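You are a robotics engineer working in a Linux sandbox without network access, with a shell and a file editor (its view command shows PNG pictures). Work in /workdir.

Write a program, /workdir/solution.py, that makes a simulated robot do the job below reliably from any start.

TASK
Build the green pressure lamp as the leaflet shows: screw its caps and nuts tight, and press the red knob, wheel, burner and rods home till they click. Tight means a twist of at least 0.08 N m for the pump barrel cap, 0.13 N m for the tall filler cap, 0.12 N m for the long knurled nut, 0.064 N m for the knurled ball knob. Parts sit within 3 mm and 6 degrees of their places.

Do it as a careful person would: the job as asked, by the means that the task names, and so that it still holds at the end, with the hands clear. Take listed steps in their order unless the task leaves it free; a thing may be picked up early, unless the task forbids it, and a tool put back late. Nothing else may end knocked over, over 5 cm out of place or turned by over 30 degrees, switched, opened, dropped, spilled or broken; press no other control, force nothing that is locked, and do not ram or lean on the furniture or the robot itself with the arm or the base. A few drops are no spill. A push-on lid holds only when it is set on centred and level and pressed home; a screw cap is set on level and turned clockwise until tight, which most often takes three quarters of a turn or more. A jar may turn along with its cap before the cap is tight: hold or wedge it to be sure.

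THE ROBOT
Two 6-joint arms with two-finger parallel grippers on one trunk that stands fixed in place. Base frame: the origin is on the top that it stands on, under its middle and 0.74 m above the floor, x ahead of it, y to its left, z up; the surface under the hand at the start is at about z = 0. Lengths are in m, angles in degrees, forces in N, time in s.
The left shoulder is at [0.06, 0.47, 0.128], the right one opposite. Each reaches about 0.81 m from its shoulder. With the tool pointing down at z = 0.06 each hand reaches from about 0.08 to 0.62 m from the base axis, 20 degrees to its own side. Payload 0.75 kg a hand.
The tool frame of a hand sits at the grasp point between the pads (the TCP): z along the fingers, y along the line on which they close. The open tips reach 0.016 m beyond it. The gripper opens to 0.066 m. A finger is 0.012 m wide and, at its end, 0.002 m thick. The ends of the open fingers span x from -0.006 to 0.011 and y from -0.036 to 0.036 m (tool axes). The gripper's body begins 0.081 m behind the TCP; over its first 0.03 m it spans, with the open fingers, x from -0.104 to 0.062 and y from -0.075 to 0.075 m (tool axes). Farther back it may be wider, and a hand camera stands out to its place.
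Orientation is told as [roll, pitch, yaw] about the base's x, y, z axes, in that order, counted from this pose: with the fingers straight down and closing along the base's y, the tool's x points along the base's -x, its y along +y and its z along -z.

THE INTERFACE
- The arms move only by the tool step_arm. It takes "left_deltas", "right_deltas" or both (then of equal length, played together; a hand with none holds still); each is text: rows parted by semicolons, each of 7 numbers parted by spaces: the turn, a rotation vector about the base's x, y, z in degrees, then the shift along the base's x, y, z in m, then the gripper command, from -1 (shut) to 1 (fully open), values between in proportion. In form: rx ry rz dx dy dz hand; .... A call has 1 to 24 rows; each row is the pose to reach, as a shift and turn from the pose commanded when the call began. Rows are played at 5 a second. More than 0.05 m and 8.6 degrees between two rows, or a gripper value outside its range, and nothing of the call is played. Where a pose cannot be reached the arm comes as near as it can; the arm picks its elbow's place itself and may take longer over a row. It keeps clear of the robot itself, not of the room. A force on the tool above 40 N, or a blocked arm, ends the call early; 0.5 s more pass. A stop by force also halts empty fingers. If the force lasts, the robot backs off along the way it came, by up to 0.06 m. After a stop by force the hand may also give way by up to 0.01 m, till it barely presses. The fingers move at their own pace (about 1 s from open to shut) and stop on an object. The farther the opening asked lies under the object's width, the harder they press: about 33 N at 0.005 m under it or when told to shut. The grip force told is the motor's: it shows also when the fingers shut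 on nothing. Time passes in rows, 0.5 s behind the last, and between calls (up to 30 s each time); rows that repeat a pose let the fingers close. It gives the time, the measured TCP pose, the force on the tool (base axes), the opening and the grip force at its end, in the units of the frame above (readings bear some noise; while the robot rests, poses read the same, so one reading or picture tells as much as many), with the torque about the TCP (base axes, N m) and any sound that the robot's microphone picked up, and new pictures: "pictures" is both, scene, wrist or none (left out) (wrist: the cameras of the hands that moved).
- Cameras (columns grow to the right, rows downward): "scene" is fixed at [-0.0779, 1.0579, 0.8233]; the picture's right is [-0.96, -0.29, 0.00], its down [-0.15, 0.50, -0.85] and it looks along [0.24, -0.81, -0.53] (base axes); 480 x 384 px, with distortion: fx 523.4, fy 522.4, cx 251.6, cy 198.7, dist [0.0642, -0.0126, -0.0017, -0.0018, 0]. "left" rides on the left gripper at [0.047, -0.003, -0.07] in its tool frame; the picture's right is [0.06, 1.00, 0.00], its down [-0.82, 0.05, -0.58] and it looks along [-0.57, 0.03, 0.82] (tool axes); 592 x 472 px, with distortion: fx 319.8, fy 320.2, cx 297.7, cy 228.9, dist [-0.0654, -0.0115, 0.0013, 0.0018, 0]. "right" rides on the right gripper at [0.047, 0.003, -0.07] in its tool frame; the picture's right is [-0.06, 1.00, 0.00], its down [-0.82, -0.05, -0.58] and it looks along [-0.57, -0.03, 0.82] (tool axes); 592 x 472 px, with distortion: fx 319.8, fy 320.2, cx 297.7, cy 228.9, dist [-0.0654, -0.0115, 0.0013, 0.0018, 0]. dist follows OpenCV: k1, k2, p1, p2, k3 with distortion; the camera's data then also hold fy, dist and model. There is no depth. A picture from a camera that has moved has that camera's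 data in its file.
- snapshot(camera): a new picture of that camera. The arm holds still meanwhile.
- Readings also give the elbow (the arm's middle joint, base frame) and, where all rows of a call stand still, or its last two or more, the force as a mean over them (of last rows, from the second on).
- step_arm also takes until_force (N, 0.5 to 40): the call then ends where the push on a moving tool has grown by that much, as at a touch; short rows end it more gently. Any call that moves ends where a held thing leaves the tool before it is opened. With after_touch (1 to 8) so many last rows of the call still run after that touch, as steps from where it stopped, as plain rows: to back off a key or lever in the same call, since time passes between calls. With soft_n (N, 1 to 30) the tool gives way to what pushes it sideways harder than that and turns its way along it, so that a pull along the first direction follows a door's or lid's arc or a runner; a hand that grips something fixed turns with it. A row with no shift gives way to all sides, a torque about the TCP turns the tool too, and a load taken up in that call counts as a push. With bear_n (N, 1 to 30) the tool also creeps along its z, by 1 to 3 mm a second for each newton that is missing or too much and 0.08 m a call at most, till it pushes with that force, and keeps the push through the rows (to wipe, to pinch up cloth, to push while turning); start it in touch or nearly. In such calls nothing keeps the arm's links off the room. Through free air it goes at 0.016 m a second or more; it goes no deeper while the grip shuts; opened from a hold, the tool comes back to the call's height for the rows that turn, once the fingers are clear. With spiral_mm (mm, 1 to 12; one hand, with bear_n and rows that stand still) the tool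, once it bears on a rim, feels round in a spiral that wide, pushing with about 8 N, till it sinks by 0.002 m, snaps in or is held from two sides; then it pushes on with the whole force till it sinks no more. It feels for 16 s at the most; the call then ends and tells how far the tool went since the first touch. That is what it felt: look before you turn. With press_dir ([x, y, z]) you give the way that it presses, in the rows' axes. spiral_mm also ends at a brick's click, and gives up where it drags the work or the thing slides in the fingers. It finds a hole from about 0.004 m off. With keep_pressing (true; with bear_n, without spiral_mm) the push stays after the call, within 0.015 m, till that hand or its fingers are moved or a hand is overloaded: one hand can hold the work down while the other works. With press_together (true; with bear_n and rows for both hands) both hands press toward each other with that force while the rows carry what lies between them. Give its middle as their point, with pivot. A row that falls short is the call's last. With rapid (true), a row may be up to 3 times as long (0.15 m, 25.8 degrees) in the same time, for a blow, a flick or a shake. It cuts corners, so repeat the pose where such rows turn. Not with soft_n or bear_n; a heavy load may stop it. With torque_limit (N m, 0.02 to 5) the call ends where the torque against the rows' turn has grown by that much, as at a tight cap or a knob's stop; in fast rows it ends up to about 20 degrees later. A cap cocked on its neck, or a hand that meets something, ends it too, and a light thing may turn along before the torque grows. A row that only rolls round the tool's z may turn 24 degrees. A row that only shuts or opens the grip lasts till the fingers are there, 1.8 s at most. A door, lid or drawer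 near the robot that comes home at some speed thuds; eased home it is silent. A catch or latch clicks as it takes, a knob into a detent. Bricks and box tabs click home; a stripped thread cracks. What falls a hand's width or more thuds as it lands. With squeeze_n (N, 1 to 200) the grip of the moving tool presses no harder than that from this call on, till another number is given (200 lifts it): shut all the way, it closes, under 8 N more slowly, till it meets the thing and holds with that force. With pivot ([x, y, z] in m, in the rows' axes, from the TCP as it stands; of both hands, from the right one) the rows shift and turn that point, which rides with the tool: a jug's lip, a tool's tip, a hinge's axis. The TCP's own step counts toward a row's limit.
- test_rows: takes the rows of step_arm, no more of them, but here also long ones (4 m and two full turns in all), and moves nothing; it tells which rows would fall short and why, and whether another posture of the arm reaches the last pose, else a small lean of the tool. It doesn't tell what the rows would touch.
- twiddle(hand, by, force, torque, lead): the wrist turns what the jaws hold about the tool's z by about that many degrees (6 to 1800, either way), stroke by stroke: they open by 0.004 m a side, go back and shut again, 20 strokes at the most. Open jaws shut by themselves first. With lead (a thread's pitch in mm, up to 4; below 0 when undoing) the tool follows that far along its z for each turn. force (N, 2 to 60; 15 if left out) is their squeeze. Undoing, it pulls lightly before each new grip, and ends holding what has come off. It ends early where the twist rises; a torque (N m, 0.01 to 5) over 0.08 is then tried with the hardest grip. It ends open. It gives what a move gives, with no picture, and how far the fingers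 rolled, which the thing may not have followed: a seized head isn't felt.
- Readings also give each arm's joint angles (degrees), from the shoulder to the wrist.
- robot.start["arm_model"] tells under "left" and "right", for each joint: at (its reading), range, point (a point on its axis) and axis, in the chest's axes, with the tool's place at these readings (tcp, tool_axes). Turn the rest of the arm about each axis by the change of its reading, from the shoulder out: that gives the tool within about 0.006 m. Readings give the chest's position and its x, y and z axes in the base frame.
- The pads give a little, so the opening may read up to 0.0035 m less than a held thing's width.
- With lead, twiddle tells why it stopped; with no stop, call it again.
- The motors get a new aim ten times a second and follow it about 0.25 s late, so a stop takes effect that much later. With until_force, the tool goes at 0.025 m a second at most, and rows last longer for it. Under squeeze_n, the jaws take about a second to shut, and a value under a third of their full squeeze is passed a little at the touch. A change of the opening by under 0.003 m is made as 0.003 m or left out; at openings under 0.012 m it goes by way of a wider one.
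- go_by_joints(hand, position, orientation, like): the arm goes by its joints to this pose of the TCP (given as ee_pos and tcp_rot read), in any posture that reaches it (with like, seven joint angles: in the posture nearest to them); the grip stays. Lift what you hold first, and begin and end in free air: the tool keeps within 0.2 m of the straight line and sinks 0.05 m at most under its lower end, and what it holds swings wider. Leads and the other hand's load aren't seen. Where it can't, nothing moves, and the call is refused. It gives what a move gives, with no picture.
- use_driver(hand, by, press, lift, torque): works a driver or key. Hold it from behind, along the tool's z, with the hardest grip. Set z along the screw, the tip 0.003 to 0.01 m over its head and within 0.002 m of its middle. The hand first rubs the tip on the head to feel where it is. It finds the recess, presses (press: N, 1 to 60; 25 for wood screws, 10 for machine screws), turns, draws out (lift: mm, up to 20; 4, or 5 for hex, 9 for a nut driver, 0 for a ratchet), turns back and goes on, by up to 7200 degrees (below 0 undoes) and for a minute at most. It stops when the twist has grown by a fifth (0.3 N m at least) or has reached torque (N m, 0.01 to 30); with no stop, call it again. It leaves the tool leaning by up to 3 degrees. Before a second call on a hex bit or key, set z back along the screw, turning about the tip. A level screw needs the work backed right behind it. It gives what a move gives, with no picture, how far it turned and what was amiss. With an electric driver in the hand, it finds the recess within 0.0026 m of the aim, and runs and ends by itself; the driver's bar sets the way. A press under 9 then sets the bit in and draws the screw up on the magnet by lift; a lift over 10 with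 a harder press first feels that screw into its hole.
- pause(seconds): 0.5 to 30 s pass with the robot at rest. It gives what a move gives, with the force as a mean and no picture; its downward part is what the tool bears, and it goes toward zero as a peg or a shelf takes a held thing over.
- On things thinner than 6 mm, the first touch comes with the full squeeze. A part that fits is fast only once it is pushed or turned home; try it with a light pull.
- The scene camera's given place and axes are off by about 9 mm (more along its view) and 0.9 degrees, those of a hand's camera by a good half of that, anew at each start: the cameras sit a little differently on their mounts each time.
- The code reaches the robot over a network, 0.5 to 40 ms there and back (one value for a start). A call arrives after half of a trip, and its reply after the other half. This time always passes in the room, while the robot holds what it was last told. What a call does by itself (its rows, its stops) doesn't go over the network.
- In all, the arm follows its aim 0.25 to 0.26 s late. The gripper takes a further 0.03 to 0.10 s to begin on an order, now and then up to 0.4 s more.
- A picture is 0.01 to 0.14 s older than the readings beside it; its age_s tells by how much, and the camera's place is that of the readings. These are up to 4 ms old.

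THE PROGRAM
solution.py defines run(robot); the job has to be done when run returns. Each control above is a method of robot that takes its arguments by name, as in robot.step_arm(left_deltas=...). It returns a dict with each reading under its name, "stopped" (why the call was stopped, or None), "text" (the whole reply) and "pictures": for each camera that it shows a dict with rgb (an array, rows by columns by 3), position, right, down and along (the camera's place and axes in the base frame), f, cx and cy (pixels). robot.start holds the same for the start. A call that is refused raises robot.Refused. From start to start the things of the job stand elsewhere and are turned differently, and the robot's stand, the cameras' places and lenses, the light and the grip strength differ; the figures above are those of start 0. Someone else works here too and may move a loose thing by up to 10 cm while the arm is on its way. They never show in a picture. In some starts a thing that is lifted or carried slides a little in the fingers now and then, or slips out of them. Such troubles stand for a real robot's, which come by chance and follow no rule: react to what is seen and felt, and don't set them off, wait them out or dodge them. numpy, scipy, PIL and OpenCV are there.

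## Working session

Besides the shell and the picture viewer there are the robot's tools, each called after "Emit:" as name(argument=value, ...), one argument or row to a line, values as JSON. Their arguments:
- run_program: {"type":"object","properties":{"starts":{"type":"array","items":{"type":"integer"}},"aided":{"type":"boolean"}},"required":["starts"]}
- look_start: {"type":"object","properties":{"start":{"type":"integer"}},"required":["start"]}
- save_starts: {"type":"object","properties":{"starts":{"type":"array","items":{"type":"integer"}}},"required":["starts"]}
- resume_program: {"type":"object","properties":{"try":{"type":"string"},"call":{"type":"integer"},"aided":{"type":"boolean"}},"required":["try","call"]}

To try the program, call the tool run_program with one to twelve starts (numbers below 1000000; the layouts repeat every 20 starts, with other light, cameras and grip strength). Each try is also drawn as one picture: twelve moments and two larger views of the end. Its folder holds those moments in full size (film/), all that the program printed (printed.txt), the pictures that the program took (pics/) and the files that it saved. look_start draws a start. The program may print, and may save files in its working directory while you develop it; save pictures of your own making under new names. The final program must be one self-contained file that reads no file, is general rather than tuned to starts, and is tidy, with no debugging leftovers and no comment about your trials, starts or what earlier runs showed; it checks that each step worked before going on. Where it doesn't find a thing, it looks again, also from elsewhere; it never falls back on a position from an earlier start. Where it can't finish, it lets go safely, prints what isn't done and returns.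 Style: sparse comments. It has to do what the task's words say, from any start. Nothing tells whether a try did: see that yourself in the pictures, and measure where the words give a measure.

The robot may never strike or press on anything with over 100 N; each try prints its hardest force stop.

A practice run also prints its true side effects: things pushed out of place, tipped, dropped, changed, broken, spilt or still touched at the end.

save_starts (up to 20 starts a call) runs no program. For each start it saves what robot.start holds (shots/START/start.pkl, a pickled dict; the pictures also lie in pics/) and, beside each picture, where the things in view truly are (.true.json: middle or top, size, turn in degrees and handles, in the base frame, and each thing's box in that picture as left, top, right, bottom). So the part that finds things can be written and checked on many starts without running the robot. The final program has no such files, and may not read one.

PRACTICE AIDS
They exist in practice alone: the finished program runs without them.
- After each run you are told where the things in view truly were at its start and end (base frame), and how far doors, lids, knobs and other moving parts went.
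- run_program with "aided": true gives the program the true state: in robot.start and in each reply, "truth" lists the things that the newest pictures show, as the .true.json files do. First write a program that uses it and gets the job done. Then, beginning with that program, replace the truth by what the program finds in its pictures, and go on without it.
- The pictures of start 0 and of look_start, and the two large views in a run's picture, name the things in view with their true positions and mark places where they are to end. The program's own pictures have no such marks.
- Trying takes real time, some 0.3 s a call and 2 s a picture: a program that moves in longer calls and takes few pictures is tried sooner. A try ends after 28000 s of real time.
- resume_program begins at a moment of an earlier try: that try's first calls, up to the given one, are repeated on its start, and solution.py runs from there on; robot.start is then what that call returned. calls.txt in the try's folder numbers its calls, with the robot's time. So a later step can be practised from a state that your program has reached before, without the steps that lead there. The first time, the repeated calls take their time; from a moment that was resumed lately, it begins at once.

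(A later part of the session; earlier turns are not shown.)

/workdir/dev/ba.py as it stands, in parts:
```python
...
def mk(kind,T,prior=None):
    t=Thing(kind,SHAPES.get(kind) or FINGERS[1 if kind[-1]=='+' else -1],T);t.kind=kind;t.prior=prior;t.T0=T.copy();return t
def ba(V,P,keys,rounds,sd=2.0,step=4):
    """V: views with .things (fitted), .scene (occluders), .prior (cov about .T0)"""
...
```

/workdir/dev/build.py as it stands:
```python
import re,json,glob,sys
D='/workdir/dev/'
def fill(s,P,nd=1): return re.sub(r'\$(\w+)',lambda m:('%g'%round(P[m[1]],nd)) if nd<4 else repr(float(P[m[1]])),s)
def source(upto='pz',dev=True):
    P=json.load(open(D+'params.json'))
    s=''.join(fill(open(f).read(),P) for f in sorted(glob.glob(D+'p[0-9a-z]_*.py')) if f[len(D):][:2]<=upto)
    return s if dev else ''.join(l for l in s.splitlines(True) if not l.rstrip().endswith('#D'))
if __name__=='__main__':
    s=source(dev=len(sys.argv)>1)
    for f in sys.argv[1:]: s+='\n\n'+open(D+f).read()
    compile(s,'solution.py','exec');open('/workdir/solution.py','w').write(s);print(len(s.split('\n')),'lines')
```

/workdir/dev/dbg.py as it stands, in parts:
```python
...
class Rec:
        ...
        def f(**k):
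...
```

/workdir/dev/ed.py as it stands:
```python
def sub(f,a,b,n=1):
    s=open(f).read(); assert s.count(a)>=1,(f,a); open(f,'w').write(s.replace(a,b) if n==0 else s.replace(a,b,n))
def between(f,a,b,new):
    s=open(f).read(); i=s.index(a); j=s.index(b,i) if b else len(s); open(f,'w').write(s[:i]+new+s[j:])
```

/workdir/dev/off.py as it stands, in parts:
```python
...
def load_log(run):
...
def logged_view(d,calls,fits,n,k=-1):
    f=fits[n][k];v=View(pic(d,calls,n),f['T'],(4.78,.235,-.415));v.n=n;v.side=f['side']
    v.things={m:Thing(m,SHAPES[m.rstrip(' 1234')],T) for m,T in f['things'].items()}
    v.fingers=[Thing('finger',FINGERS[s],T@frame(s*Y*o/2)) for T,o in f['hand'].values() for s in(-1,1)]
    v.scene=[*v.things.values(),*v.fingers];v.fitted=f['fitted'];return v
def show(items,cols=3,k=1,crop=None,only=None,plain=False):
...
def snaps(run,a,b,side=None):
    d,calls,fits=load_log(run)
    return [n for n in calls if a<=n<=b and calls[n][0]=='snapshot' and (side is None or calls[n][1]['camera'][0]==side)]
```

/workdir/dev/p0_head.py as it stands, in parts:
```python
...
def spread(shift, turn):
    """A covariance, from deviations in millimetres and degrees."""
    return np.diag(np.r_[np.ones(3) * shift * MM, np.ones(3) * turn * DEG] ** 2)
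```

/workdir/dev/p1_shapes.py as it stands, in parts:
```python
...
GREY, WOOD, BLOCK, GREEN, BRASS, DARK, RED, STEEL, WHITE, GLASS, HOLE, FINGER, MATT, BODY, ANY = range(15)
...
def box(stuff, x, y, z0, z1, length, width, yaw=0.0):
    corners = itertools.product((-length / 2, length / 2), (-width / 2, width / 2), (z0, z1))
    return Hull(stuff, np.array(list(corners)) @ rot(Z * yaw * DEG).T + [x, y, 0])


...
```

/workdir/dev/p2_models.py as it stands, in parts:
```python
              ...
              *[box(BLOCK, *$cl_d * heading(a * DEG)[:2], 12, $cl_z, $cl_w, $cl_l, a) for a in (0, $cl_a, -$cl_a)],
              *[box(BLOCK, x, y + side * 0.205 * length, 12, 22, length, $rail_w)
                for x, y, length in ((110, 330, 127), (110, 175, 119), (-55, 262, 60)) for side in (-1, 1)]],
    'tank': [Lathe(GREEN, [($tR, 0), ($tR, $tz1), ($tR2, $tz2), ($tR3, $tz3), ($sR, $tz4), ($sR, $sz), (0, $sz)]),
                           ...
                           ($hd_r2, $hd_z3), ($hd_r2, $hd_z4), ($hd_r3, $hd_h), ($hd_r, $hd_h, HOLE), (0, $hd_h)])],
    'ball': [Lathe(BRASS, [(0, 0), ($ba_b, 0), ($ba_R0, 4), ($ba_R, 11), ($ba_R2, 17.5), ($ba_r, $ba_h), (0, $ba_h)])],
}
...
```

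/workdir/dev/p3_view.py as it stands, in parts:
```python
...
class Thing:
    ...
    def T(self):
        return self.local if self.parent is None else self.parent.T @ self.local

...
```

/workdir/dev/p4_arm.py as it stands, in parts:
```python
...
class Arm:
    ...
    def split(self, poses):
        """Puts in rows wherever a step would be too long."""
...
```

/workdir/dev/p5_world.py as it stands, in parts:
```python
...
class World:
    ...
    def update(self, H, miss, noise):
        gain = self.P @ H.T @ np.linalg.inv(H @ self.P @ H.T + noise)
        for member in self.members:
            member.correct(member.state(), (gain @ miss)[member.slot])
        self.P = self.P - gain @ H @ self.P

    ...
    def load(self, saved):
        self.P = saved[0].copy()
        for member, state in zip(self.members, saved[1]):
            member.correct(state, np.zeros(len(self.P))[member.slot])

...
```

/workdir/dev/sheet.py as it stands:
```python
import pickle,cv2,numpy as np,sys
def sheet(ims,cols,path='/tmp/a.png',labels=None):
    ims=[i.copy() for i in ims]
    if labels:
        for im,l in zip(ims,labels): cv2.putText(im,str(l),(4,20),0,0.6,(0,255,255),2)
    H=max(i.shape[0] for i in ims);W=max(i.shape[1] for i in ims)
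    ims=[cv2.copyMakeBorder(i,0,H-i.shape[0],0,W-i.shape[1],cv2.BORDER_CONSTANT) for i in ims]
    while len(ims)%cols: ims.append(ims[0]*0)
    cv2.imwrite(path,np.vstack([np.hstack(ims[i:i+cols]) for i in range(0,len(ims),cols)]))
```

View /tmp/a.png

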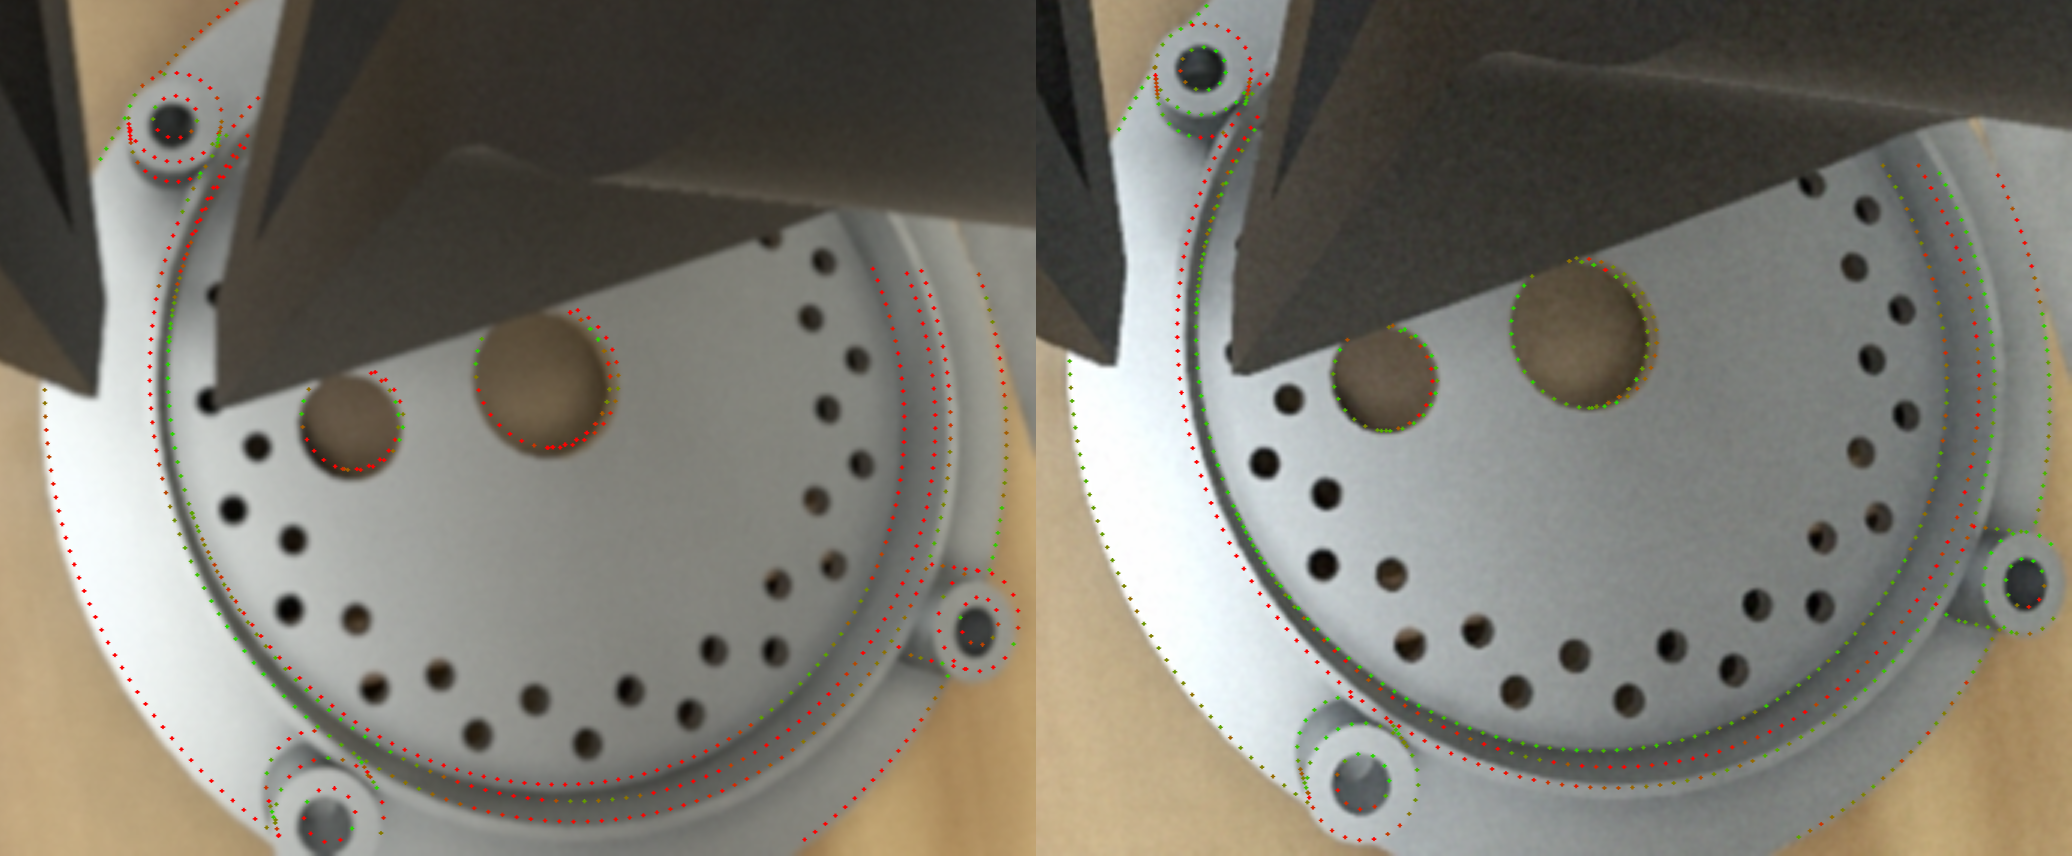

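```bash
cd /workdir/dev; cat > /tmp/v.py <<'E'
from off import *
for run in sorted(glob.glob('/workdir/runs/015_start*')):
    F=sorted(glob.glob(run+'/ck_*.pkl'),key=lambda f:float(f.split('ck_')[1][:-4]))
    for side in('left','right'):
        W=np.array([pickle.load(open(f,'rb'))['arms'][side]['wood'] for f in F])
        print(run[-2:],side[0],'blue',' '.join('%3.0f'%(100*w) for w in W[:,2]),'| light %.1f-%.1f red %.2f-%.2f'%(W[:,0].min(),W[:,0].max(),W[:,1].min(),W[:,1].max()))
E
OMP_NUM_THREADS=1 PYTHONPATH=$PYTHONPATH:. python /tmp/v.py
```

```text
40 l blue -44 -48 -47 -47 -47 -47 -43 -48 -39 -45 -47 -47 -48 -48 -47 -48 -45 -49 -47 -47 | light 4.4-4.9 red 0.21-0.26
40 r blue -42 -44 -32 -43 -41 -39 -43 -41 -41 -42 -41 -36 -40 -42 -42 -40 -34 -11 -10  -9 | light 4.7-5.0 red 0.01-0.22
41 l blue -39 -42 -41 -43 -41 -40 -39 -43 -34 -42 -40 -40 -43 -41 -42 -42 -42 -43 -37 -37 -41 | light 4.6-4.9 red 0.19-0.23
41 r blue -40 -41 -41 -41 -38 -37 -36 -39 -39 -35 -40 -40 -37 -41 -33 -36 -39 -42 -31  -8  -9 | light 4.6-5.1 red 0.05-0.26
42 l blue -41 -42 -43 -40 -42 -42 -40 -43 -35 -43 -42 -42 -44 -44 -42 -44 -42 -44 -42 -42 -42 | light 4.7-4.9 red 0.23-0.27
42 r blue -42 -43 -44 -42 -40 -36 -42 -41 -42 -40 -38 -36 -38 -41 -39 -37 -38 -41 -34 -10  -9 | light 4.7-5.1 red 0.04-0.24
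43 l blue -36 -40 -38 -36 -35 -37 -35 -39 -31 -35 -37 -38 -39 -39 -38 -40 -38 | light 4.6-5.0 red 0.15-0.20
43 r blue -45 -42 -42 -43 -41 -42 -31 -12 -12 -12  -9  -9 -10 -10  -9  -9 -11 | light 4.6-5.1 red 0.04-0.26
44 l blue -43 -44 -45 -46 -44 -44 -44 -44 -36 -45 -45 -43 -43 -47 -42 -45 -43 -44 -43 | light 4.5-5.0 red 0.22-0.27
44 r blue -43 -42 -44 -43 -42 -39 -36 -39 -42 -42 -41 -40 -39 -43 -42 -37 -38 -43 -43 | light 4.3-5.1 red 0.19-0.26
45 l blue -40 -44 -40 -43 -40 -41 -38 -44 -36 -43 -42 -44 -43 -38 | light 4.5-4.9 red 0.20-0.25
45 r blue -43 -41 -35 -41 -38 -39 -28  -9  -8  -8  -6  -6  -7  -8 | light 4.7-5.2 red 0.02-0.24
46 l blue -39 -43 -41 -41 -41 -41 -37 -42 -32 -42 -40 -38 -43 -41 | light 4.5-5.0 red 0.21-0.27
46 r blue -40 -42 -40 -42 -38 -36 -29 -37 -41 -39 -34 -40 -36 -32 | light 4.7-5.0 red 0.20-0.25
48 l blue -39 -43 -26  -8  -8 -11  -7  -7  -7 | light 4.5-5.2 red 0.00-0.23
48 r blue -43 -43 -42 -43 -38 -41 -40 -44 -36 | light 4.2-4.9 red 0.23-0.27
49 l blue -41 -45 -44 -43 -44 -44 -41 -44 -35 -40 -44 -44 -46 -42 -43 -43 -43 -45 -36 -46 -45 | light 4.6-5.1 red 0.21-0.27
49 r blue -43 -45 -43 -44 -42 -41 -39 -36 -40 -44 -42 -40 -40 -41 -40 -36 -39 -12 -11 -10 -10 | light 4.7-5.2 red 0.05-0.25
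50 l blue -44 -47 -44 -44 -46 -45 -33 -47 -39 -44 -47 -48 -48 -48 -45 | light 4.5-4.9 red 0.23-0.30
50 r blue -47 -48 -41 -47 -40 -44 -45 -45 -45 -47 -41 -40 -45 -47 -46 | light 4.6-5.0 red 0.25-0.28
53 l blue -41 -43 -43 -40 -43 -42 -32 -44 -36 -43 -42 -40 -44 -46 -42 -44 -43 -43 -34 -34 -41 | light 4.4-4.8 red 0.20-0.26
53 r blue -40 -41 -42 -41 -37 -37 -41 -41 -41 -41 -38 -34 -36 -41 -35 -34 -39 -10  -8  -8  -8 | light 4.8-5.1 red 0.03-0.24
54 l blue -43 -47 -47 -44 -46 -46 -45 -46 -40 -46 -47 -45 -45 -48 -46 -47 -45 -47 -46 -43 -43 | light 4.6-4.9 red 0.23-0.28
54 r blue -41 -40 -43 -41 -41 -40 -40 -39 -39 -48 -42 -41 -38 -44 -41 -37 -37 -43 -38 -37 -40 | light 4.0-4.9 red 0.13-0.28
```

```bash
cd /workdir/runs; for p in plate collar globe ring hood baffle; do echo $p; for s in 015_start*; do grep -m1 "observe $p" $s/out.txt | sed 's/.*observe [a-z]* //; s/ local.*//' | sed 's/(.*|/(/' | tr '\n' ' '; done; echo; done; cd /workdir/dev; R=015 /tmp/seg 44 "ring" | grep -v creep | cut -c1-200 | awk 'NR<90' | grep -v "fit .* 2[0-9] 0\.[5-9]"
```

```text
plate
True (1.0 3.7 -2.8) True (1.0 2.5 -2.9) True (1.6 4.0 -3.1) False (0.8 1.0 0.3) True (0.7 1.4 -2.2) False (0.7 0.2 0.4) True (1.0 2.6 -3.0) True (0.9 3.4 -3.6) True (1.0 3.2 -3.5) True (1.0 3.3 -3.1) True (0.7 1.5 -2.4) 
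collar
True (-0.1 0.3 -0.0) True (0.7 2.7 -0.5) True (1.5 3.2 -0.5) True (0.7 1.3 -0.5) True (0.2 -0.2 -0.3) True (0.7 2.1 -0.4) True (0.4 0.3 0.4) True (1.4 2.4 -0.4) True (-0.3 0.4 2.1) True (0.5 1.3 -0.1) True (-0.6 -0.1 -0.1) True (0.4 -0.8 -0.6) 
globe
True (-0.2 1.6 2.4) True (1.3 0.8 0.8) True (1.1 0.1 0.3) True (-0.0 2.3 3.5) True (0.8 -0.7 0.7) True (-0.9 0.3 -1.5) True (-0.5 0.2 1.0) True (1.1 -1.2 1.1) 
ring
True (-0.0 0.2 -1.8) True (2.0 0.2 0.1) True (-0.1 0.5 -3.0) True (-0.1 0.4 -0.4) True (1.8 0.1 -0.4) True (1.6 0.1 1.3) True (3.8 -0.0 1.1) 
hood
True (-0.0 -0.2 0.5) True (-0.2 0.0 -1.3) True (-0.3 0.4 0.3) True (0.3 0.5 -0.2) True (0.6 0.3 -0.0) True (-0.7 0.2 -0.7) 
baffle
True (-0.2 0.4 -0.4) True (0.0 0.3 -0.2) True (0.1 0.4 -0.5) True (0.1 0.3 -0.2) True (-0.0 0.6 0.1) True (0.1 0.2 -0.2) True (-0.2 0.4 -1.2) True (-0.3 0.5 -0.0) True (-0.3 0.3 -0.3) True (-0.3 0.2 0.1) True (-0.3 0.4 0.1) 
1578/1591   plan ring left to board (-50.0 170.0 12.0|0.0 0.0 0.0) cost 1.2 = 0.6 + 0.6 lean -10 turn 255>75 [ -48.   29.   86.  -13.   59. -116.] total 7.1
1578/1591   watch 25 best 1.37 own 0.24 far 0.36
1582/1606   fit l1582 ['ring'] 0.62 [727] cam 0.0 
1584/1607   fit l1584 ['ring'] 0.60 [644] cam 0.0 
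1592/1613    at grasp (-0.7 -0.4 2.0|0.1 0.4 0.0)
1593/1614    gripped opening 2.3 [ 0.  -0.1  4. ]
1596/1616   fit r1595 21 0.44 [1602] cam 0.8 
1596/1616   fit r1595 ['finger', 'finger'] 0.62 [50] cam 0.1 
1596/1616   fit r1595l1596 ['ring'] 0.55 [93, 424] cam 0.1 ring 1.1
1596/1616   fit r1595l1596 ['ring'] 0.55 [92, 424] cam 0.1 ring 1.1
1596/1616   fit r1595l1596 ['ring'] 0.56 [92, 424] cam 0.1 ring 1.1
1596/1616    observe ring True (110.9 328.1 59.2|-0.1 0.4 -0.4) local (1.5 52.2 18.4|137.6 104.9 12.9)
1600/1624   fit r1599 21 0.46 [1485] cam 0.0 
1600/1624   fit l1600 21 0.17 [87] cam 0.1 
1600/1624   fit l1600 18 0.00 [] cam 0.0 
1600/1624   fit l1600 21 0.30 [83] cam 2.2 
1600/1624   fit l1600 21 0.41 [80] cam 4.8 
1600/1624   fit l1600 21 0.41 [80] cam 4.7 
1600/1624   fit l1600 21 0.38 [58] cam 12.2 
1600/1624   fit l1600 21 0.37 [59] cam 14.6 
1600/1624   fit l1600 21 0.45 [91] cam 34.2 
1600/1624   fit r1599 ['finger', 'finger'] 0.33 [55] cam 0.0 
1600/1624   fit r1599l1600 ['ring'] 0.57 [291, 424] cam 0.0 
1600/1624   fit r1599l1600 ['ring'] 0.57 [291, 424] cam 0.0 
1600/1624   fit r1599l1600 ['ring'] 0.56 [291, 424] cam 0.0 
1600/1624    observe ring True (-51.5 170.1 32.6|-0.1 -0.2 -179.9) local (1.5 52.3 18.4|137.6 104.8 13.0)
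1605/1627   fit r1604 21 0.45 [1482] cam 0.0 
1605/1627   fit l1605 21 0.14 [75] cam 0.0 
1605/1627   fit l1605 18 0.00 [] cam 0.0 
1605/1627   fit l1605 21 0.33 [76] cam 3.6 
1605/1627   fit l1605 21 0.35 [76] cam 3.2 
1605/1627   fit l1605 21 0.40 [78] cam 5.1 
1605/1627   fit l1605 21 0.41 [78] cam 5.0 
1605/1627   fit l1605 21 0.49 [41] cam 12.4 
1605/1627   fit r1604 ['finger', 'finger'] 0.36 [67] cam 0.0 
1605/1627   fit r1604l1605 ['ring'] 0.54 [292, 423] cam 10.6 ring 3.0
1605/1627   fit r1604l1605 ['ring'] 0.54 [294, 403] cam 11.1 ring 2.9
1605/1627   fit r1604l1605 ['ring'] 0.51 [284, 364] cam 4.7 ring 1.6
1605/1627    observe ring True (-61.7 175.4 21.2|-1.6 4.3 -179.8) local (1.4 52.3 18.5|137.8 104.9 12.8)
1610/1630   fit r1609 21 0.19 [1465] cam 1.3 tank 2.4 plate 2.4 baffle 2.4 generator 2.3 plunger 2.3 rod 1 2.5 rod 2 2.2 rod 3 2.5 rod 4 2.3 knob 2.3 wheel 2.2 pump cap 2.3 strainer 2.4 collar 2.4 fil
1610/1630   fit r1609 18 0.16 [1204] cam 0.1 tank 0.9 plate 0.9 baffle 0.9 generator 0.8 plunger 0.8 rod 1 1.0 rod 2 0.7 rod 3 1.1 rod 4 0.9 knob 0.8 wheel 0.7 pump cap 0.8 strainer 1.0 collar 0.9 fil
1610/1630   fit r1609 21 0.21 [1462] cam 1.3 tank 1.7 plate 1.7 baffle 1.7 generator 1.7 plunger 1.7 rod 1 1.8 rod 2 1.6 rod 3 2.0 rod 4 1.7 knob 1.7 wheel 1.6 pump cap 1.7 strainer 1.8 collar 1.7 fil
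1610/1630   fit r1609 21 0.19 [1465] cam 0.9 tank 2.4 plate 2.4 baffle 2.4 generator 2.3 plunger 2.3 rod 1 2.5 rod 2 2.2 rod 3 2.6 rod 4 2.4 knob 2.3 wheel 2.2 pump cap 2.3 strainer 2.6 collar 2.4 fil
1610/1630   fit r1609 21 0.18 [1465] cam 1.7 tank 2.6 plate 2.6 baffle 2.6 generator 2.6 plunger 2.6 rod 1 2.7 rod 2 2.5 rod 3 2.7 rod 4 2.6 knob 2.6 wheel 2.6 pump cap 2.6 strainer 2.7 collar 2.6 fil
1610/1630   fit r1609 21 0.18 [1465] cam 2.5 tank 2.8 plate 2.8 baffle 2.8 generator 2.8 plunger 2.8 rod 1 2.8 rod 2 2.8 rod 3 2.9 rod 4 2.8 knob 2.8 wheel 2.8 pump cap 2.8 strainer 2.8 collar 2.8 fil
1610/1630   fit r1609 21 0.18 [1465] cam 2.5 tank 2.8 plate 2.8 baffle 2.8 generator 2.8 plunger 2.8 rod 1 2.8 rod 2 2.8 rod 3 2.9 rod 4 2.8 knob 2.8 wheel 2.8 pump cap 2.8 strainer 2.8 collar 2.8 fil
1610/1630   fit r1609 21 0.22 [1446] cam 3.8 tank 3.3 plate 3.3 baffle 3.3 generator 3.2 plunger 3.0 rod 1 3.2 rod 2 3.0 rod 3 3.5 rod 4 3.3 knob 3.0 wheel 3.1 pump cap 3.0 strainer 3.5 collar 3.3 fil
1610/1630   fit l1610 21 0.43 [68] cam 2.0 
1610/1630   fit l1610 18 0.00 [] cam 0.0 
1610/1630   fit l1610 21 0.43 [68] cam 2.5 
1610/1630   fit r1609 ['finger', 'finger'] 0.13 [50] cam 0.0 
1610/1630   fit r1609l1610 ['ring'] 0.54 [265, 422] cam 2.1 ring 0.9
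1610/1630   fit r1609l1610 ['ring'] 0.53 [265, 422] cam 2.0 ring 0.8
1610/1630   fit r1609l1610 ['ring'] 0.53 [265, 422] cam 2.0 ring 0.8
1610/1630    observe ring True (-50.3 170.8 21.8|0.8 -0.2 179.9) local (1.3 52.3 18.4|137.8 104.9 12.7)
1613/1634    gate 0 (-49.8 170.1 19.6|1.0 -0.4 179.9) off [0.22 0.11 1.59]
1623/1642    down (-50.1 169.9 7.3|1.6 -2.3 179.4) short -4.7 [-5.1  5.9  8.1]
1628/1645   fit r1627 21 0.19 [1449] cam 0.8 tank 1.2 plate 1.2 baffle 1.2 generator 1.4 rod 1 0.7 rod 2 1.0 rod 3 1.9 rod 4 2.0 wheel 1.6 strainer 2.1 collar 1.2 filler cap 2.1 burner 1.2 globe 1.3 n
1628/1645   fit r1627 18 0.16 [1175] cam 0.1 tank 1.4 plate 1.4 baffle 1.4 generator 1.7 plunger 1.0 rod 1 0.6 rod 2 1.6 rod 3 1.6 rod 4 2.2 knob 1.0 wheel 2.0 pump cap 1.0 strainer 2.0 collar 1.4 fil
1628/1645   fit r1627 21 0.21 [1463] cam 1.9 tank 1.9 plate 1.9 baffle 1.9 generator 1.8 plunger 2.0 rod 1 2.2 rod 2 1.7 rod 3 2.1 rod 4 1.7 knob 2.0 wheel 1.6 pump cap 2.0 strainer 1.9 collar 1.9 fil
1628/1645   fit r1627 21 0.19 [1449] cam 1.3 tank 1.3 plate 1.3 baffle 1.3 generator 1.7 plunger 1.3 rod 1 0.6 rod 2 2.0 rod 3 1.2 rod 4 2.2 knob 1.3 wheel 2.3 pump cap 1.3 strainer 1.9 collar 1.3 fil
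1628/1645   fit r1627 21 0.19 [1449] cam 2.3 tank 2.7 plate 2.7 baffle 2.7 generator 3.2 plunger 2.6 rod 1 1.8 rod 2 3.3 rod 3 2.4 rod 4 3.6 knob 2.6 wheel 3.7 pump cap 2.6 strainer 3.2 collar 2.7 fil
1628/1645   fit r1627 21 0.18 [1449] cam 3.2 tank 3.7 plate 3.7 baffle 3.7 generator 4.1 plunger 3.4 rod 1 2.8 rod 2 4.2 rod 3 3.4 rod 4 4.6 knob 3.4 wheel 4.6 pump cap 3.4 strainer 4.2 collar 3.7 fil
1628/1645   fit r1627 21 0.18 [1449] cam 3.2 tank 3.7 plate 3.7 baffle 3.7 generator 4.1 plunger 3.4 rod 1 2.8 rod 2 4.2 rod 3 3.4 rod 4 4.6 knob 3.4 wheel 4.6 pump cap 3.4 strainer 4.2 collar 3.7 fil
1628/1645   fit r1627 21 0.18 [1449] cam 3.3 tank 3.8 plate 3.7 baffle 3.8 generator 4.2 plunger 3.5 rod 1 2.8 rod 2 4.2 rod 3 3.5 rod 4 4.7 knob 3.5 wheel 4.7 pump cap 3.5 strainer 4.3 collar 3.7 fil
1628/1645   fit l1628 21 0.38 [99] cam 0.9 
1628/1645   fit l1628 18 0.00 [] cam 0.0 
1628/1645   fit l1628 21 0.40 [99] cam 1.2 
1628/1645   fit r1627l1628 ['ring'] 0.51 [108, 313] cam 0.5 ring 1.6
1628/1645   fit r1627l1628 ['ring'] 0.51 [103, 304] cam 0.2 ring 1.9
1628/1645   fit r1627l1628 ['ring'] 0.51 [97, 301] cam 0.1 ring 2.0
1628/1645    observe ring True (-47.7 169.4 6.5|1.6 -3.4 179.1) local (-47.7 169.4 6.5|1.6 -3.4 179.1)
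1628/1645   plan ring left to board (-50.0 170.0 12.0|0.0 0.0 0.0) cost 3.7 = 2.4 + 1.3 lean -40 turn 30>75 [-36.  27. 100. -57.  49. -74.] total 10.2
1628/1645   watch 24 best 1.41 own 0.13 far 0.36
1632/1661   fit l1632 22 0.24 [500] cam 1.0 ring 0.5
1632/1661   fit l1632 18 0.00 [] cam 0.0 
1632/1661   fit l1632 22 0.26 [506] cam 4.6 
1632/1661   fit l1632 22 0.27 [510] cam 4.5 
1632/1661   fit l1632 22 0.26 [491] cam 7.3 
1632/1661   fit l1632 22 0.32 [460] cam 8.3 
1632/1661   fit l1632 22 0.34 [465] cam 6.3 
1632/1661   fit l1632 22 0.31 [476] cam 10.0 
1632/1661   fit l1632 ['ring'] 0.17 [319] cam 1.2 ring 0.8
1632/1661   fit l1632 ['ring'] 0.56 [294] cam 2.8 ring 2.9
1632/1661   fit l1632 ['ring'] 0.56 [322] cam 2.6 ring 3.6
1634/1663   fit l1634 22 0.44 [496] cam 1.4 ring 1.7
```

```bash
cd /workdir/dev; cat ba3.py; cat > /tmp/v.py <<'E'
from off import *
show([('015_start44',[1600])]+[('015_start41',snaps('015_start41',1570,1640,'l')[1:6:2])],2,1.5,only=['board'])
E
OMP_NUM_THREADS=1 PYTHONPATH=$PYTHONPATH:. python /tmp/v.py
```

```text
from ba import *
def gather(items,names,at=None):
    """items: [(run,[calls])]; each run is one static scene for `names`"""
    V=[]
    for run,ns in items:
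        d,calls,fits=load_log(run);last=fits[at or ns[-1]][-1]['things']
        th={n:mk(n.rstrip(' 1234'),T,spread(2,2) if n in names else None) for n,T in last.items()}
        for n in ns:
            v=logged_view(d,calls,fits,n);v.T0=v.T.copy();v.prior=spread(.5,.15)
            v.things=[th[k] for k in th if k in names or k in('board','tank')]
            v.scene=list(th.values())+[mk('finger'+c,f.T) for f,c in zip(v.fingers,'-+-+')];v.th=th;V.append(v)
    return V
def pics(V,name,at,k,h,cols):
    sheet([draw(v,Edges(v,[v.th[name]],v.scene,4),k,(apply(v.th[name].T,np.array(at)*MM),h)) for v in V],cols)
```

View /tmp/a.png

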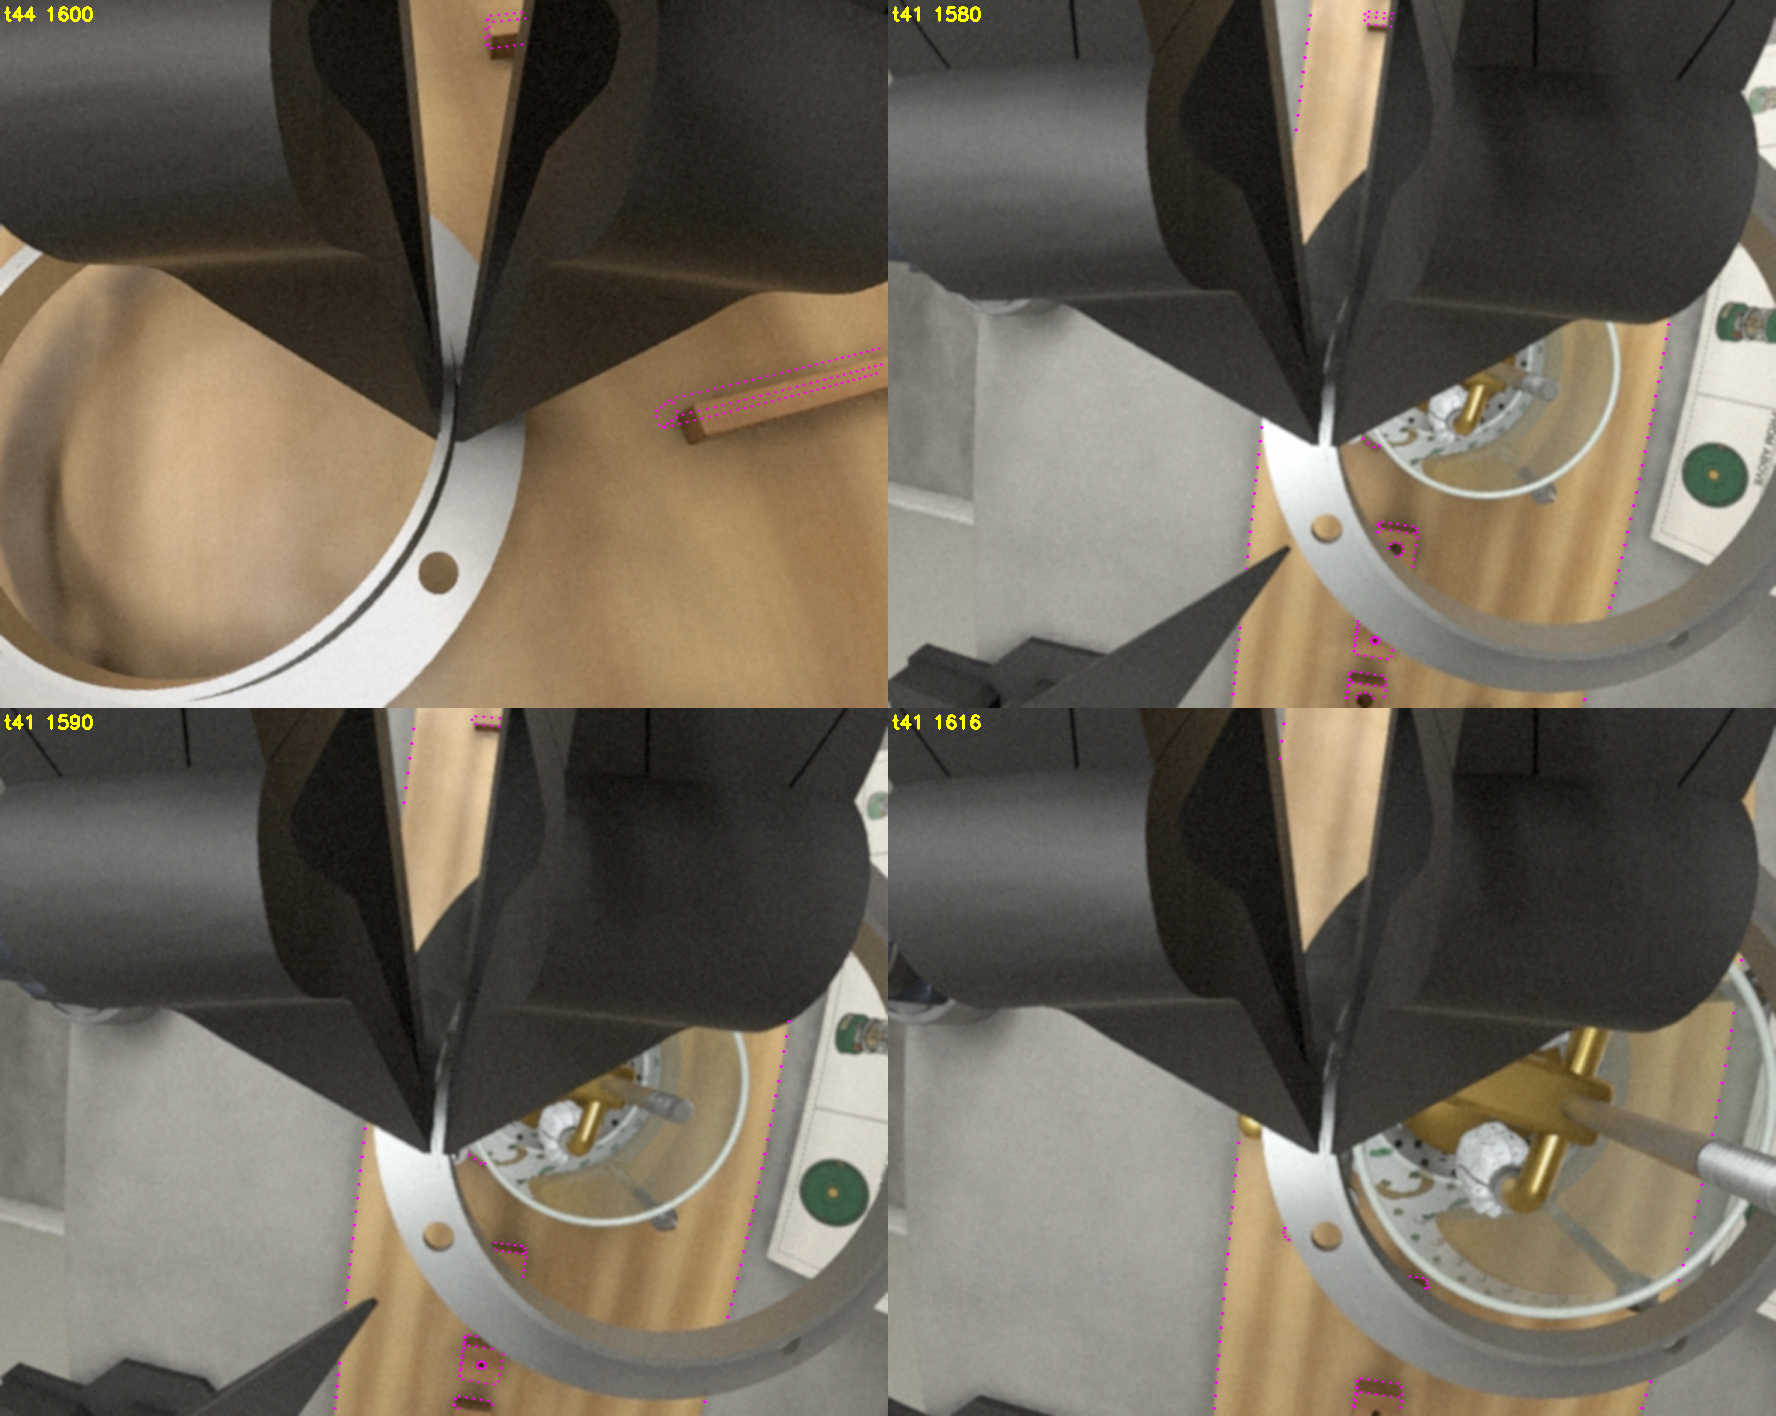

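```bash
cd /workdir/dev; cat ba.py | head -60; cat > /tmp/v.py <<'E'
from off import *
items=[]
for run in('015_start41','015_start44','015_start49'):
    d,calls,fits=load_log(run);sc=[]
    for n in fits:
        f=fits[n][-1]
        if f['things'].get('baffle',np.eye(4))[2,3]<.1: continue
        c=(np.array([[.06,.175,.02],[.17,.175,.02],[-.055,.262,.02]])-f['T'][:3,3])@f['T'][:3,:3]
        uv=c[:,:2]/c[:,2:]
        if (c[:,2]>0).all() and (np.abs(uv[:,0])<.5).all() and (np.abs(uv[:,1])<.7).all() and max(x['q'] for x in fits[n])>.5: sc.append((c[:,2].mean(),n))
    print(run,sorted(sc)[:8]);items.append((run,[n for _,n in sorted(sc)[:7:6]]))
show(items,3,1.1,only=['board'])
E
OMP_NUM_THREADS=1 PYTHONPATH=$PYTHONPATH:. python /tmp/v.py
```

```text
from off import *
import scipy.sparse as sp,re
TEMPLATE=open('/workdir/dev/p2_models.py').read()
def models(P):
    g=dict(globals());exec(build.fill(TEMPLATE,P,9),g)
    S=dict(g['SHAPES']);S['finger-']=g['FINGERS'][-1];S['finger+']=g['FINGERS'][1];return S
def same(a,b): return np.array_equal(a.corners,b.corners) if isinstance(a,Hull) else (np.array_equal(a.r,b.r) and np.array_equal(a.z,b.z) and np.array_equal(a.T,b.T))
def mk(kind,T,prior=None):
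    t=Thing(kind,SHAPES.get(kind) or FINGERS[1 if kind[-1]=='+' else -1],T);t.kind=kind;t.prior=prior;t.T0=T.copy();return t
def ba(V,P,keys,rounds,sd=2.0,step=4):
    """V: views with .things (fitted), .scene (occluders), .prior (cov about .T0)"""
    prior=dict(P);nk=len(keys)
    th=list({id(t):t for v in V for t in v.scene+v.things}.values());free=[t for t in th if t.prior is not None]
    for i,t in enumerate(free): t.ix=nk+6*i
    for reach,sg in rounds:
        S=models(P)
        for t in th: t.shapes=S[t.kind]
        dS={}
        for j,k in enumerate(keys):
            S2=models({**P,k:P[k]+0.01})
            for n in S:
                for a,b in zip(S[n],S2[n]):
                    if not same(a,b): dS.setdefault(id(a),[]).append((j,b))
        n=nk+6*len(free);data=[]
        for v in V:
            E=Edges(v,v.things,v.scene,step);off,mer=crossings(v,E,reach)
            g=np.einsum('ni,nij->nj',E.normal,v.slopes(E.P))
            J=np.zeros((len(g),n+6),np.float32);J[:,n:]=-np.c_[g,np.cross(E.P-v.T[:3,3],g)];at=0
            for t,s,tags in E.source:
                rows=np.flatnonzero((E.index>=at)&(E.index<at+len(tags)));tg=tags[E.index[rows]-at];at+=len(tags)
                if not len(rows): continue
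                if t.prior is not None: J[rows,t.ix:t.ix+6]=np.c_[g[rows],np.cross(E.P[rows]-t.T[:3,3],g[rows])]
                for j,b in dS.get(id(s),[]): J[rows,j]=(((b.points(tg)-s.points(tg))@t.T[:3,:3].T)*g[rows]).sum(1)/0.01
            data.append((sp.csr_matrix(J).astype(float),off,mer))
        W=np.r_[[1/(sd[k] if isinstance(sd,dict) else sd)**2 for k in keys],*[1/np.diag(t.prior) for t in free]]
        e0=np.r_[[P[k]-prior[k] for k in keys],*[gap(t.T,t.T0) for t in free]]
        d=np.zeros(n);dc=np.zeros((len(V),6))
        for s in np.geomspace(sg,max(0.5,sg/2),3):
            H=np.diag(W);b=-W*(d+e0);back=[]
            for (J,off,mer),c,v in zip(data,dc,V):
                Wc=np.linalg.inv(v.prior)
                r=off-(J@np.r_[d,c])[:,None];w=mer*np.exp(-r*r/2/s**2);w=w/(w.sum(1,keepdims=True)+0.15)
                h=(J.T@J.multiply(w.sum(1)[:,None])).toarray()/s**2/4;g=J.T@(w*r).sum(1)/s**2/4;g[n:]-=Wc@(c+gap(v.T,v.T0))
                Ci=np.linalg.inv(h[n:,n:]+Wc);H+=h[:n,:n]-h[:n,n:]@Ci@h[n:,:n];b+=g[:n]-h[:n,n:]@Ci@g[n:]
                back.append((Ci@g[n:],Ci@h[n:,:n]));v.q=w.sum()/max(1,len(w))
            x=np.linalg.solve(H,b);d+=x;dc+=np.array([a-B@x for a,B in back])
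        for j,k in enumerate(keys):P[k]+=d[j]
        for t in free:t.local=nudge(t.local,d[t.ix:t.ix+6])
        for v,c in zip(V,dc):v.T=nudge(v.T,c)
        print('round',reach,sg,'q',np.mean([v.q for v in V]).round(3),flush=True)
    S=models(P)
    for t in th: t.shapes=S[t.kind]
    sds=np.sqrt(np.diag(np.linalg.inv(H)))
    print('  '.join('%s %.1f>%.2f(%.2f)'%(k,prior[k],P[k],s) for k,s in zip(keys,sds)))
def load(): return json.load(open('/workdir/dev/params.json'))
def save(P): json.dump({k:round(float(v),2) for k,v in P.items()},open('/workdir/dev/params.json','w'),indent=0)
015_start41 [(np.float64(0.36750769454711046), 1687), (np.float64(0.3675738973128219), 1681), (np.float64(0.3705647526539539), 776), (np.float64(0.3737851769308998), 771), (np.float64(0.3745258906739363), 1707), (np.float64(0.3763471979358046), 1747), (np.float64(0.3790831513275254), 1737), (np.float64(0.37919575839801595), 1732)]
015_start44 [(np.float64(0.3492230227477812), 754), (np.float64(0.35854177502275403), 766), (np.float64(0.3610936396515534), 752), (np.float64(0.3640042693166123), 1463), (np.float64(0.3702449138931814), 1486), (np.float64(0.37230472796668795), 734), (np.float64(0.3753326245787682), 1461), (np.float64(0.37699439747976515), 729)]
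015_start49 [(np.float64(0.30454960130856223), 1201), (np.float64(0.3091206994377807), 1196), (np.float64(0.31592663904739077), 1191), (np.float64(0.3293632215897221), 1010), (np.float64(0.3313166878532057), 1219), (np.float64(0.3386976965123439), 1240), (np.float64(0.37418419933415686), 1218), (np.float64(0.3743036991890934), 1200)]
```

View /tmp/a.png

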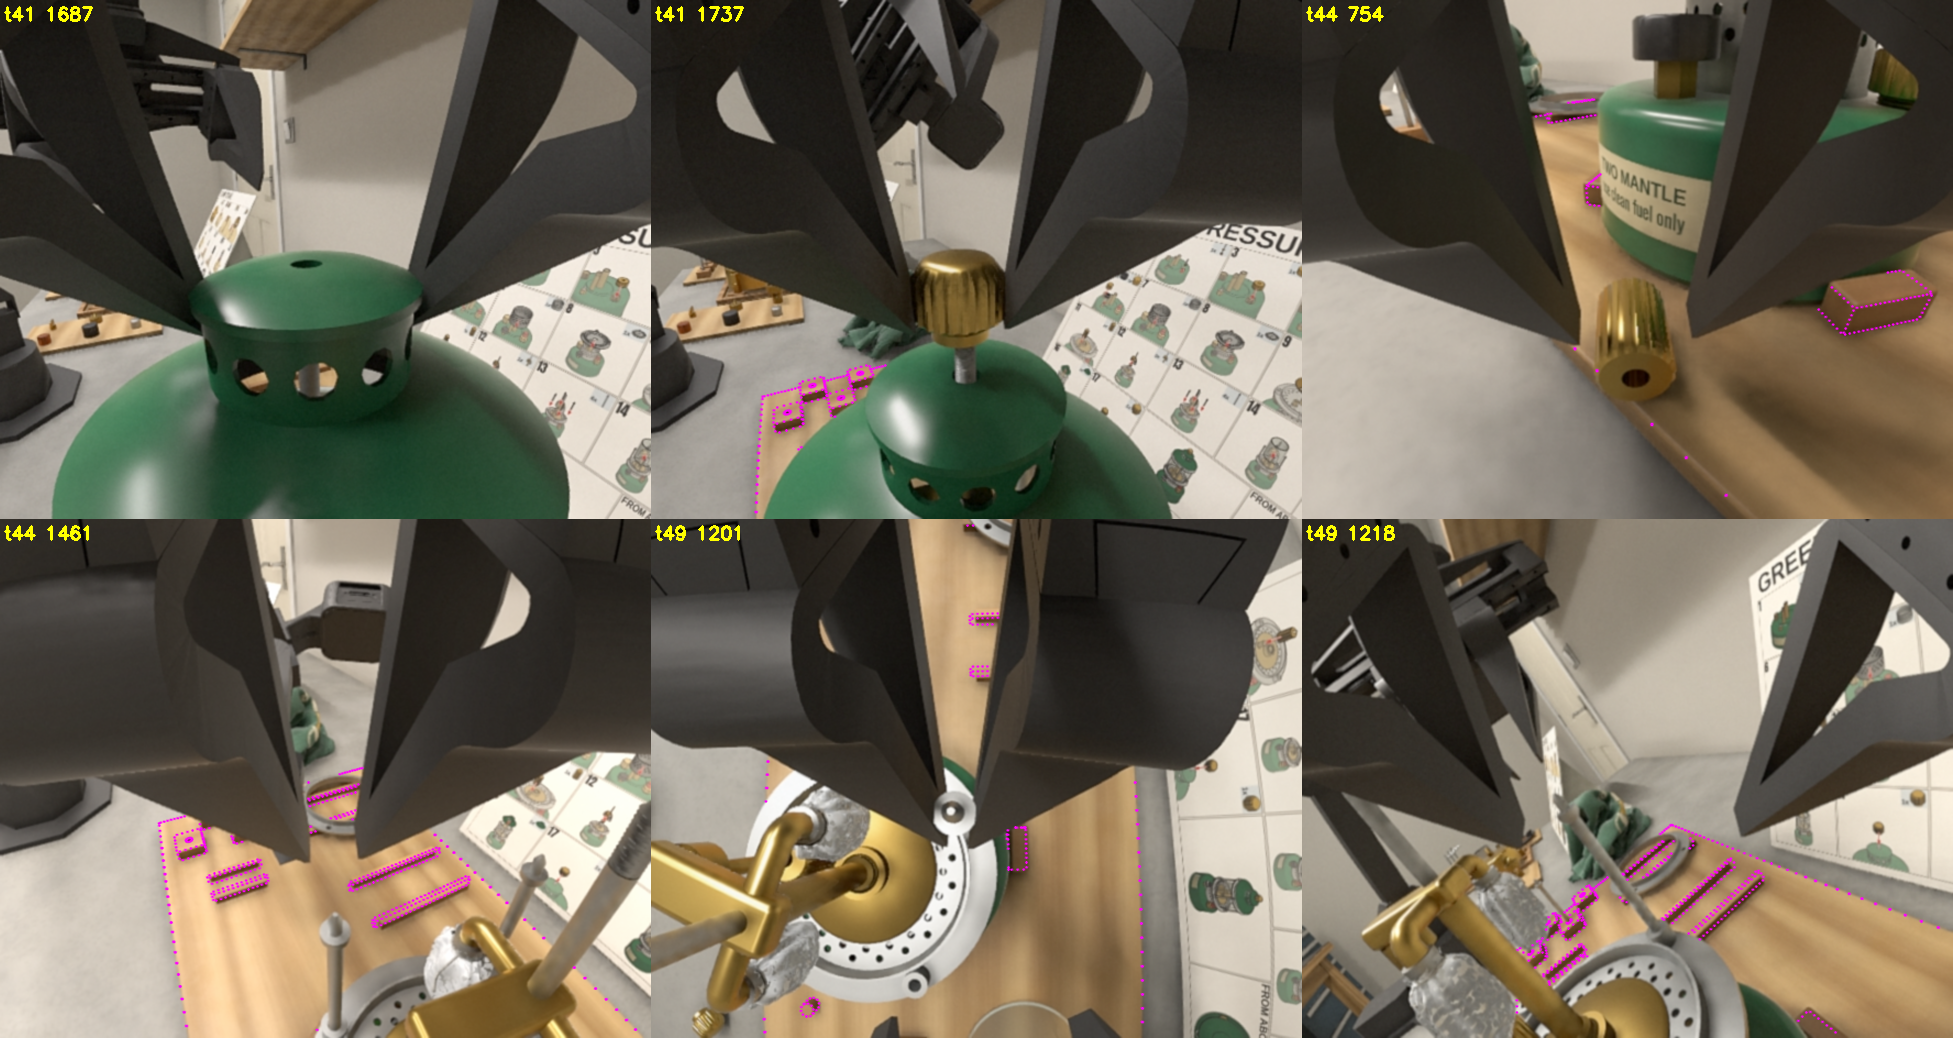

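```bash
cd /workdir/dev; python - <<'E'
from ed import *
import json
sub('p2_models.py','''              *[box(BLOCK, x, y + side * 0.205 * length, 12, 22, length, $rail_w)
                for x, y, length in ((110, 330, 127), (110, 175, 119), (-55, 262, 60)) for side in (-1, 1)]],''','''              *[box(BLOCK, x, y + side * apart, 12, 22, length, $rail_w) for side in (-1, 1) for x, y, apart, length
                in ((110, 330, $rail_y, $rail_l), (110, 175, $rail_py, $rail_pl), (-55, 262, $rail_by, $rail_bl))]],''')
sub('p2_models.py','''[(0, 0), ($ba_b, 0), ($ba_R0, 4), ($ba_R, 11), ($ba_R2, 17.5), ($ba_r, $ba_h), (0, $ba_h)])],''','''[(0, 0, HOLE), (3, 0, BRASS), ($ba_b, 0), ($ba_b, $ba_z0), ($ba_R0, $ba_z1), ($ba_R, $ba_z2), ($ba_R, $ba_z3),
                           ($ba_r, $ba_z4), (0, $ba_h)])],''')
P=json.load(open('params.json'));P.update(rail_py=24.4,rail_pl=119,rail_by=12.3,rail_bl=60,ba_b=8,ba_z0=2,ba_R0=11,ba_z1=3.2,ba_R=12.5,ba_z2=5.5,ba_z3=17,ba_r=9,ba_z4=21.5,ba_h=22.5);json.dump(P,open('params.json','w'),indent=0)
E
cat > /tmp/v.py <<'E'
from ba import *
V=[]
for run in('015_start41','015_start44','015_start49','015_start42','015_start53','015_start54'):
    d,calls,fits=load_log(run);sc=[]
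    for n in fits:
        f=fits[n][-1]
        if f['things'].get('baffle',np.eye(4))[2,3]<.1: continue
        c=(np.array([[.05,.175,.02],[.17,.175,.02],[-.055,.262,.02],[.11,.33,.02]])-f['T'][:3,3])@f['T'][:3,:3]
        uv=c[:,:2]/c[:,2:];ok=(c[:,2]>0)&(c[:,2]<.4)&(np.abs(uv[:,0])<.6)&(uv[:,1]<.1)&(uv[:,1]>-.7)
        if ok.sum()>=2 and fits[n][0]['q']>.5: sc.append(n)
    for n in sc[::max(1,len(sc)//8)]:
        v=logged_view(d,calls,fits,n);v.T0=v.T.copy();v.prior=spread(1,.3)
        th={k:mk(k.rstrip(' 1234'),t.T) for k,t in v.things.items()}
        v.things=[th['board']];v.scene=list(th.values())+[mk('finger'+c,f.T) for f,c in zip(v.fingers,'-+-+')];V.append(v)
print(len(V));P=load()
ba(V,P,['rail_y','rail_l','rail_py','rail_pl','rail_by','rail_bl','rail_w'],[(9,3),(6,2),(4,1.2),(3,.8)],sd=6)
pickle.dump(P,open('/tmp/P.pkl','wb'))
E
OMP_NUM_THREADS=1 PYTHONPATH=$PYTHONPATH:. python /tmp/v.py
```

```text
63
round 9 3 q 0.74
round 6 2 q 0.702
round 4 1.2 q 0.66
round 3 0.8 q 0.649
rail_y 26.0>28.25(0.02)  rail_l 127.1>128.72(0.12)  rail_py 24.4>24.21(0.03)  rail_pl 119.0>109.74(0.12)  rail_by 12.3>12.01(0.04)  rail_bl 60.0>56.03(0.10)  rail_w 4.2>-0.00(0.03)
```

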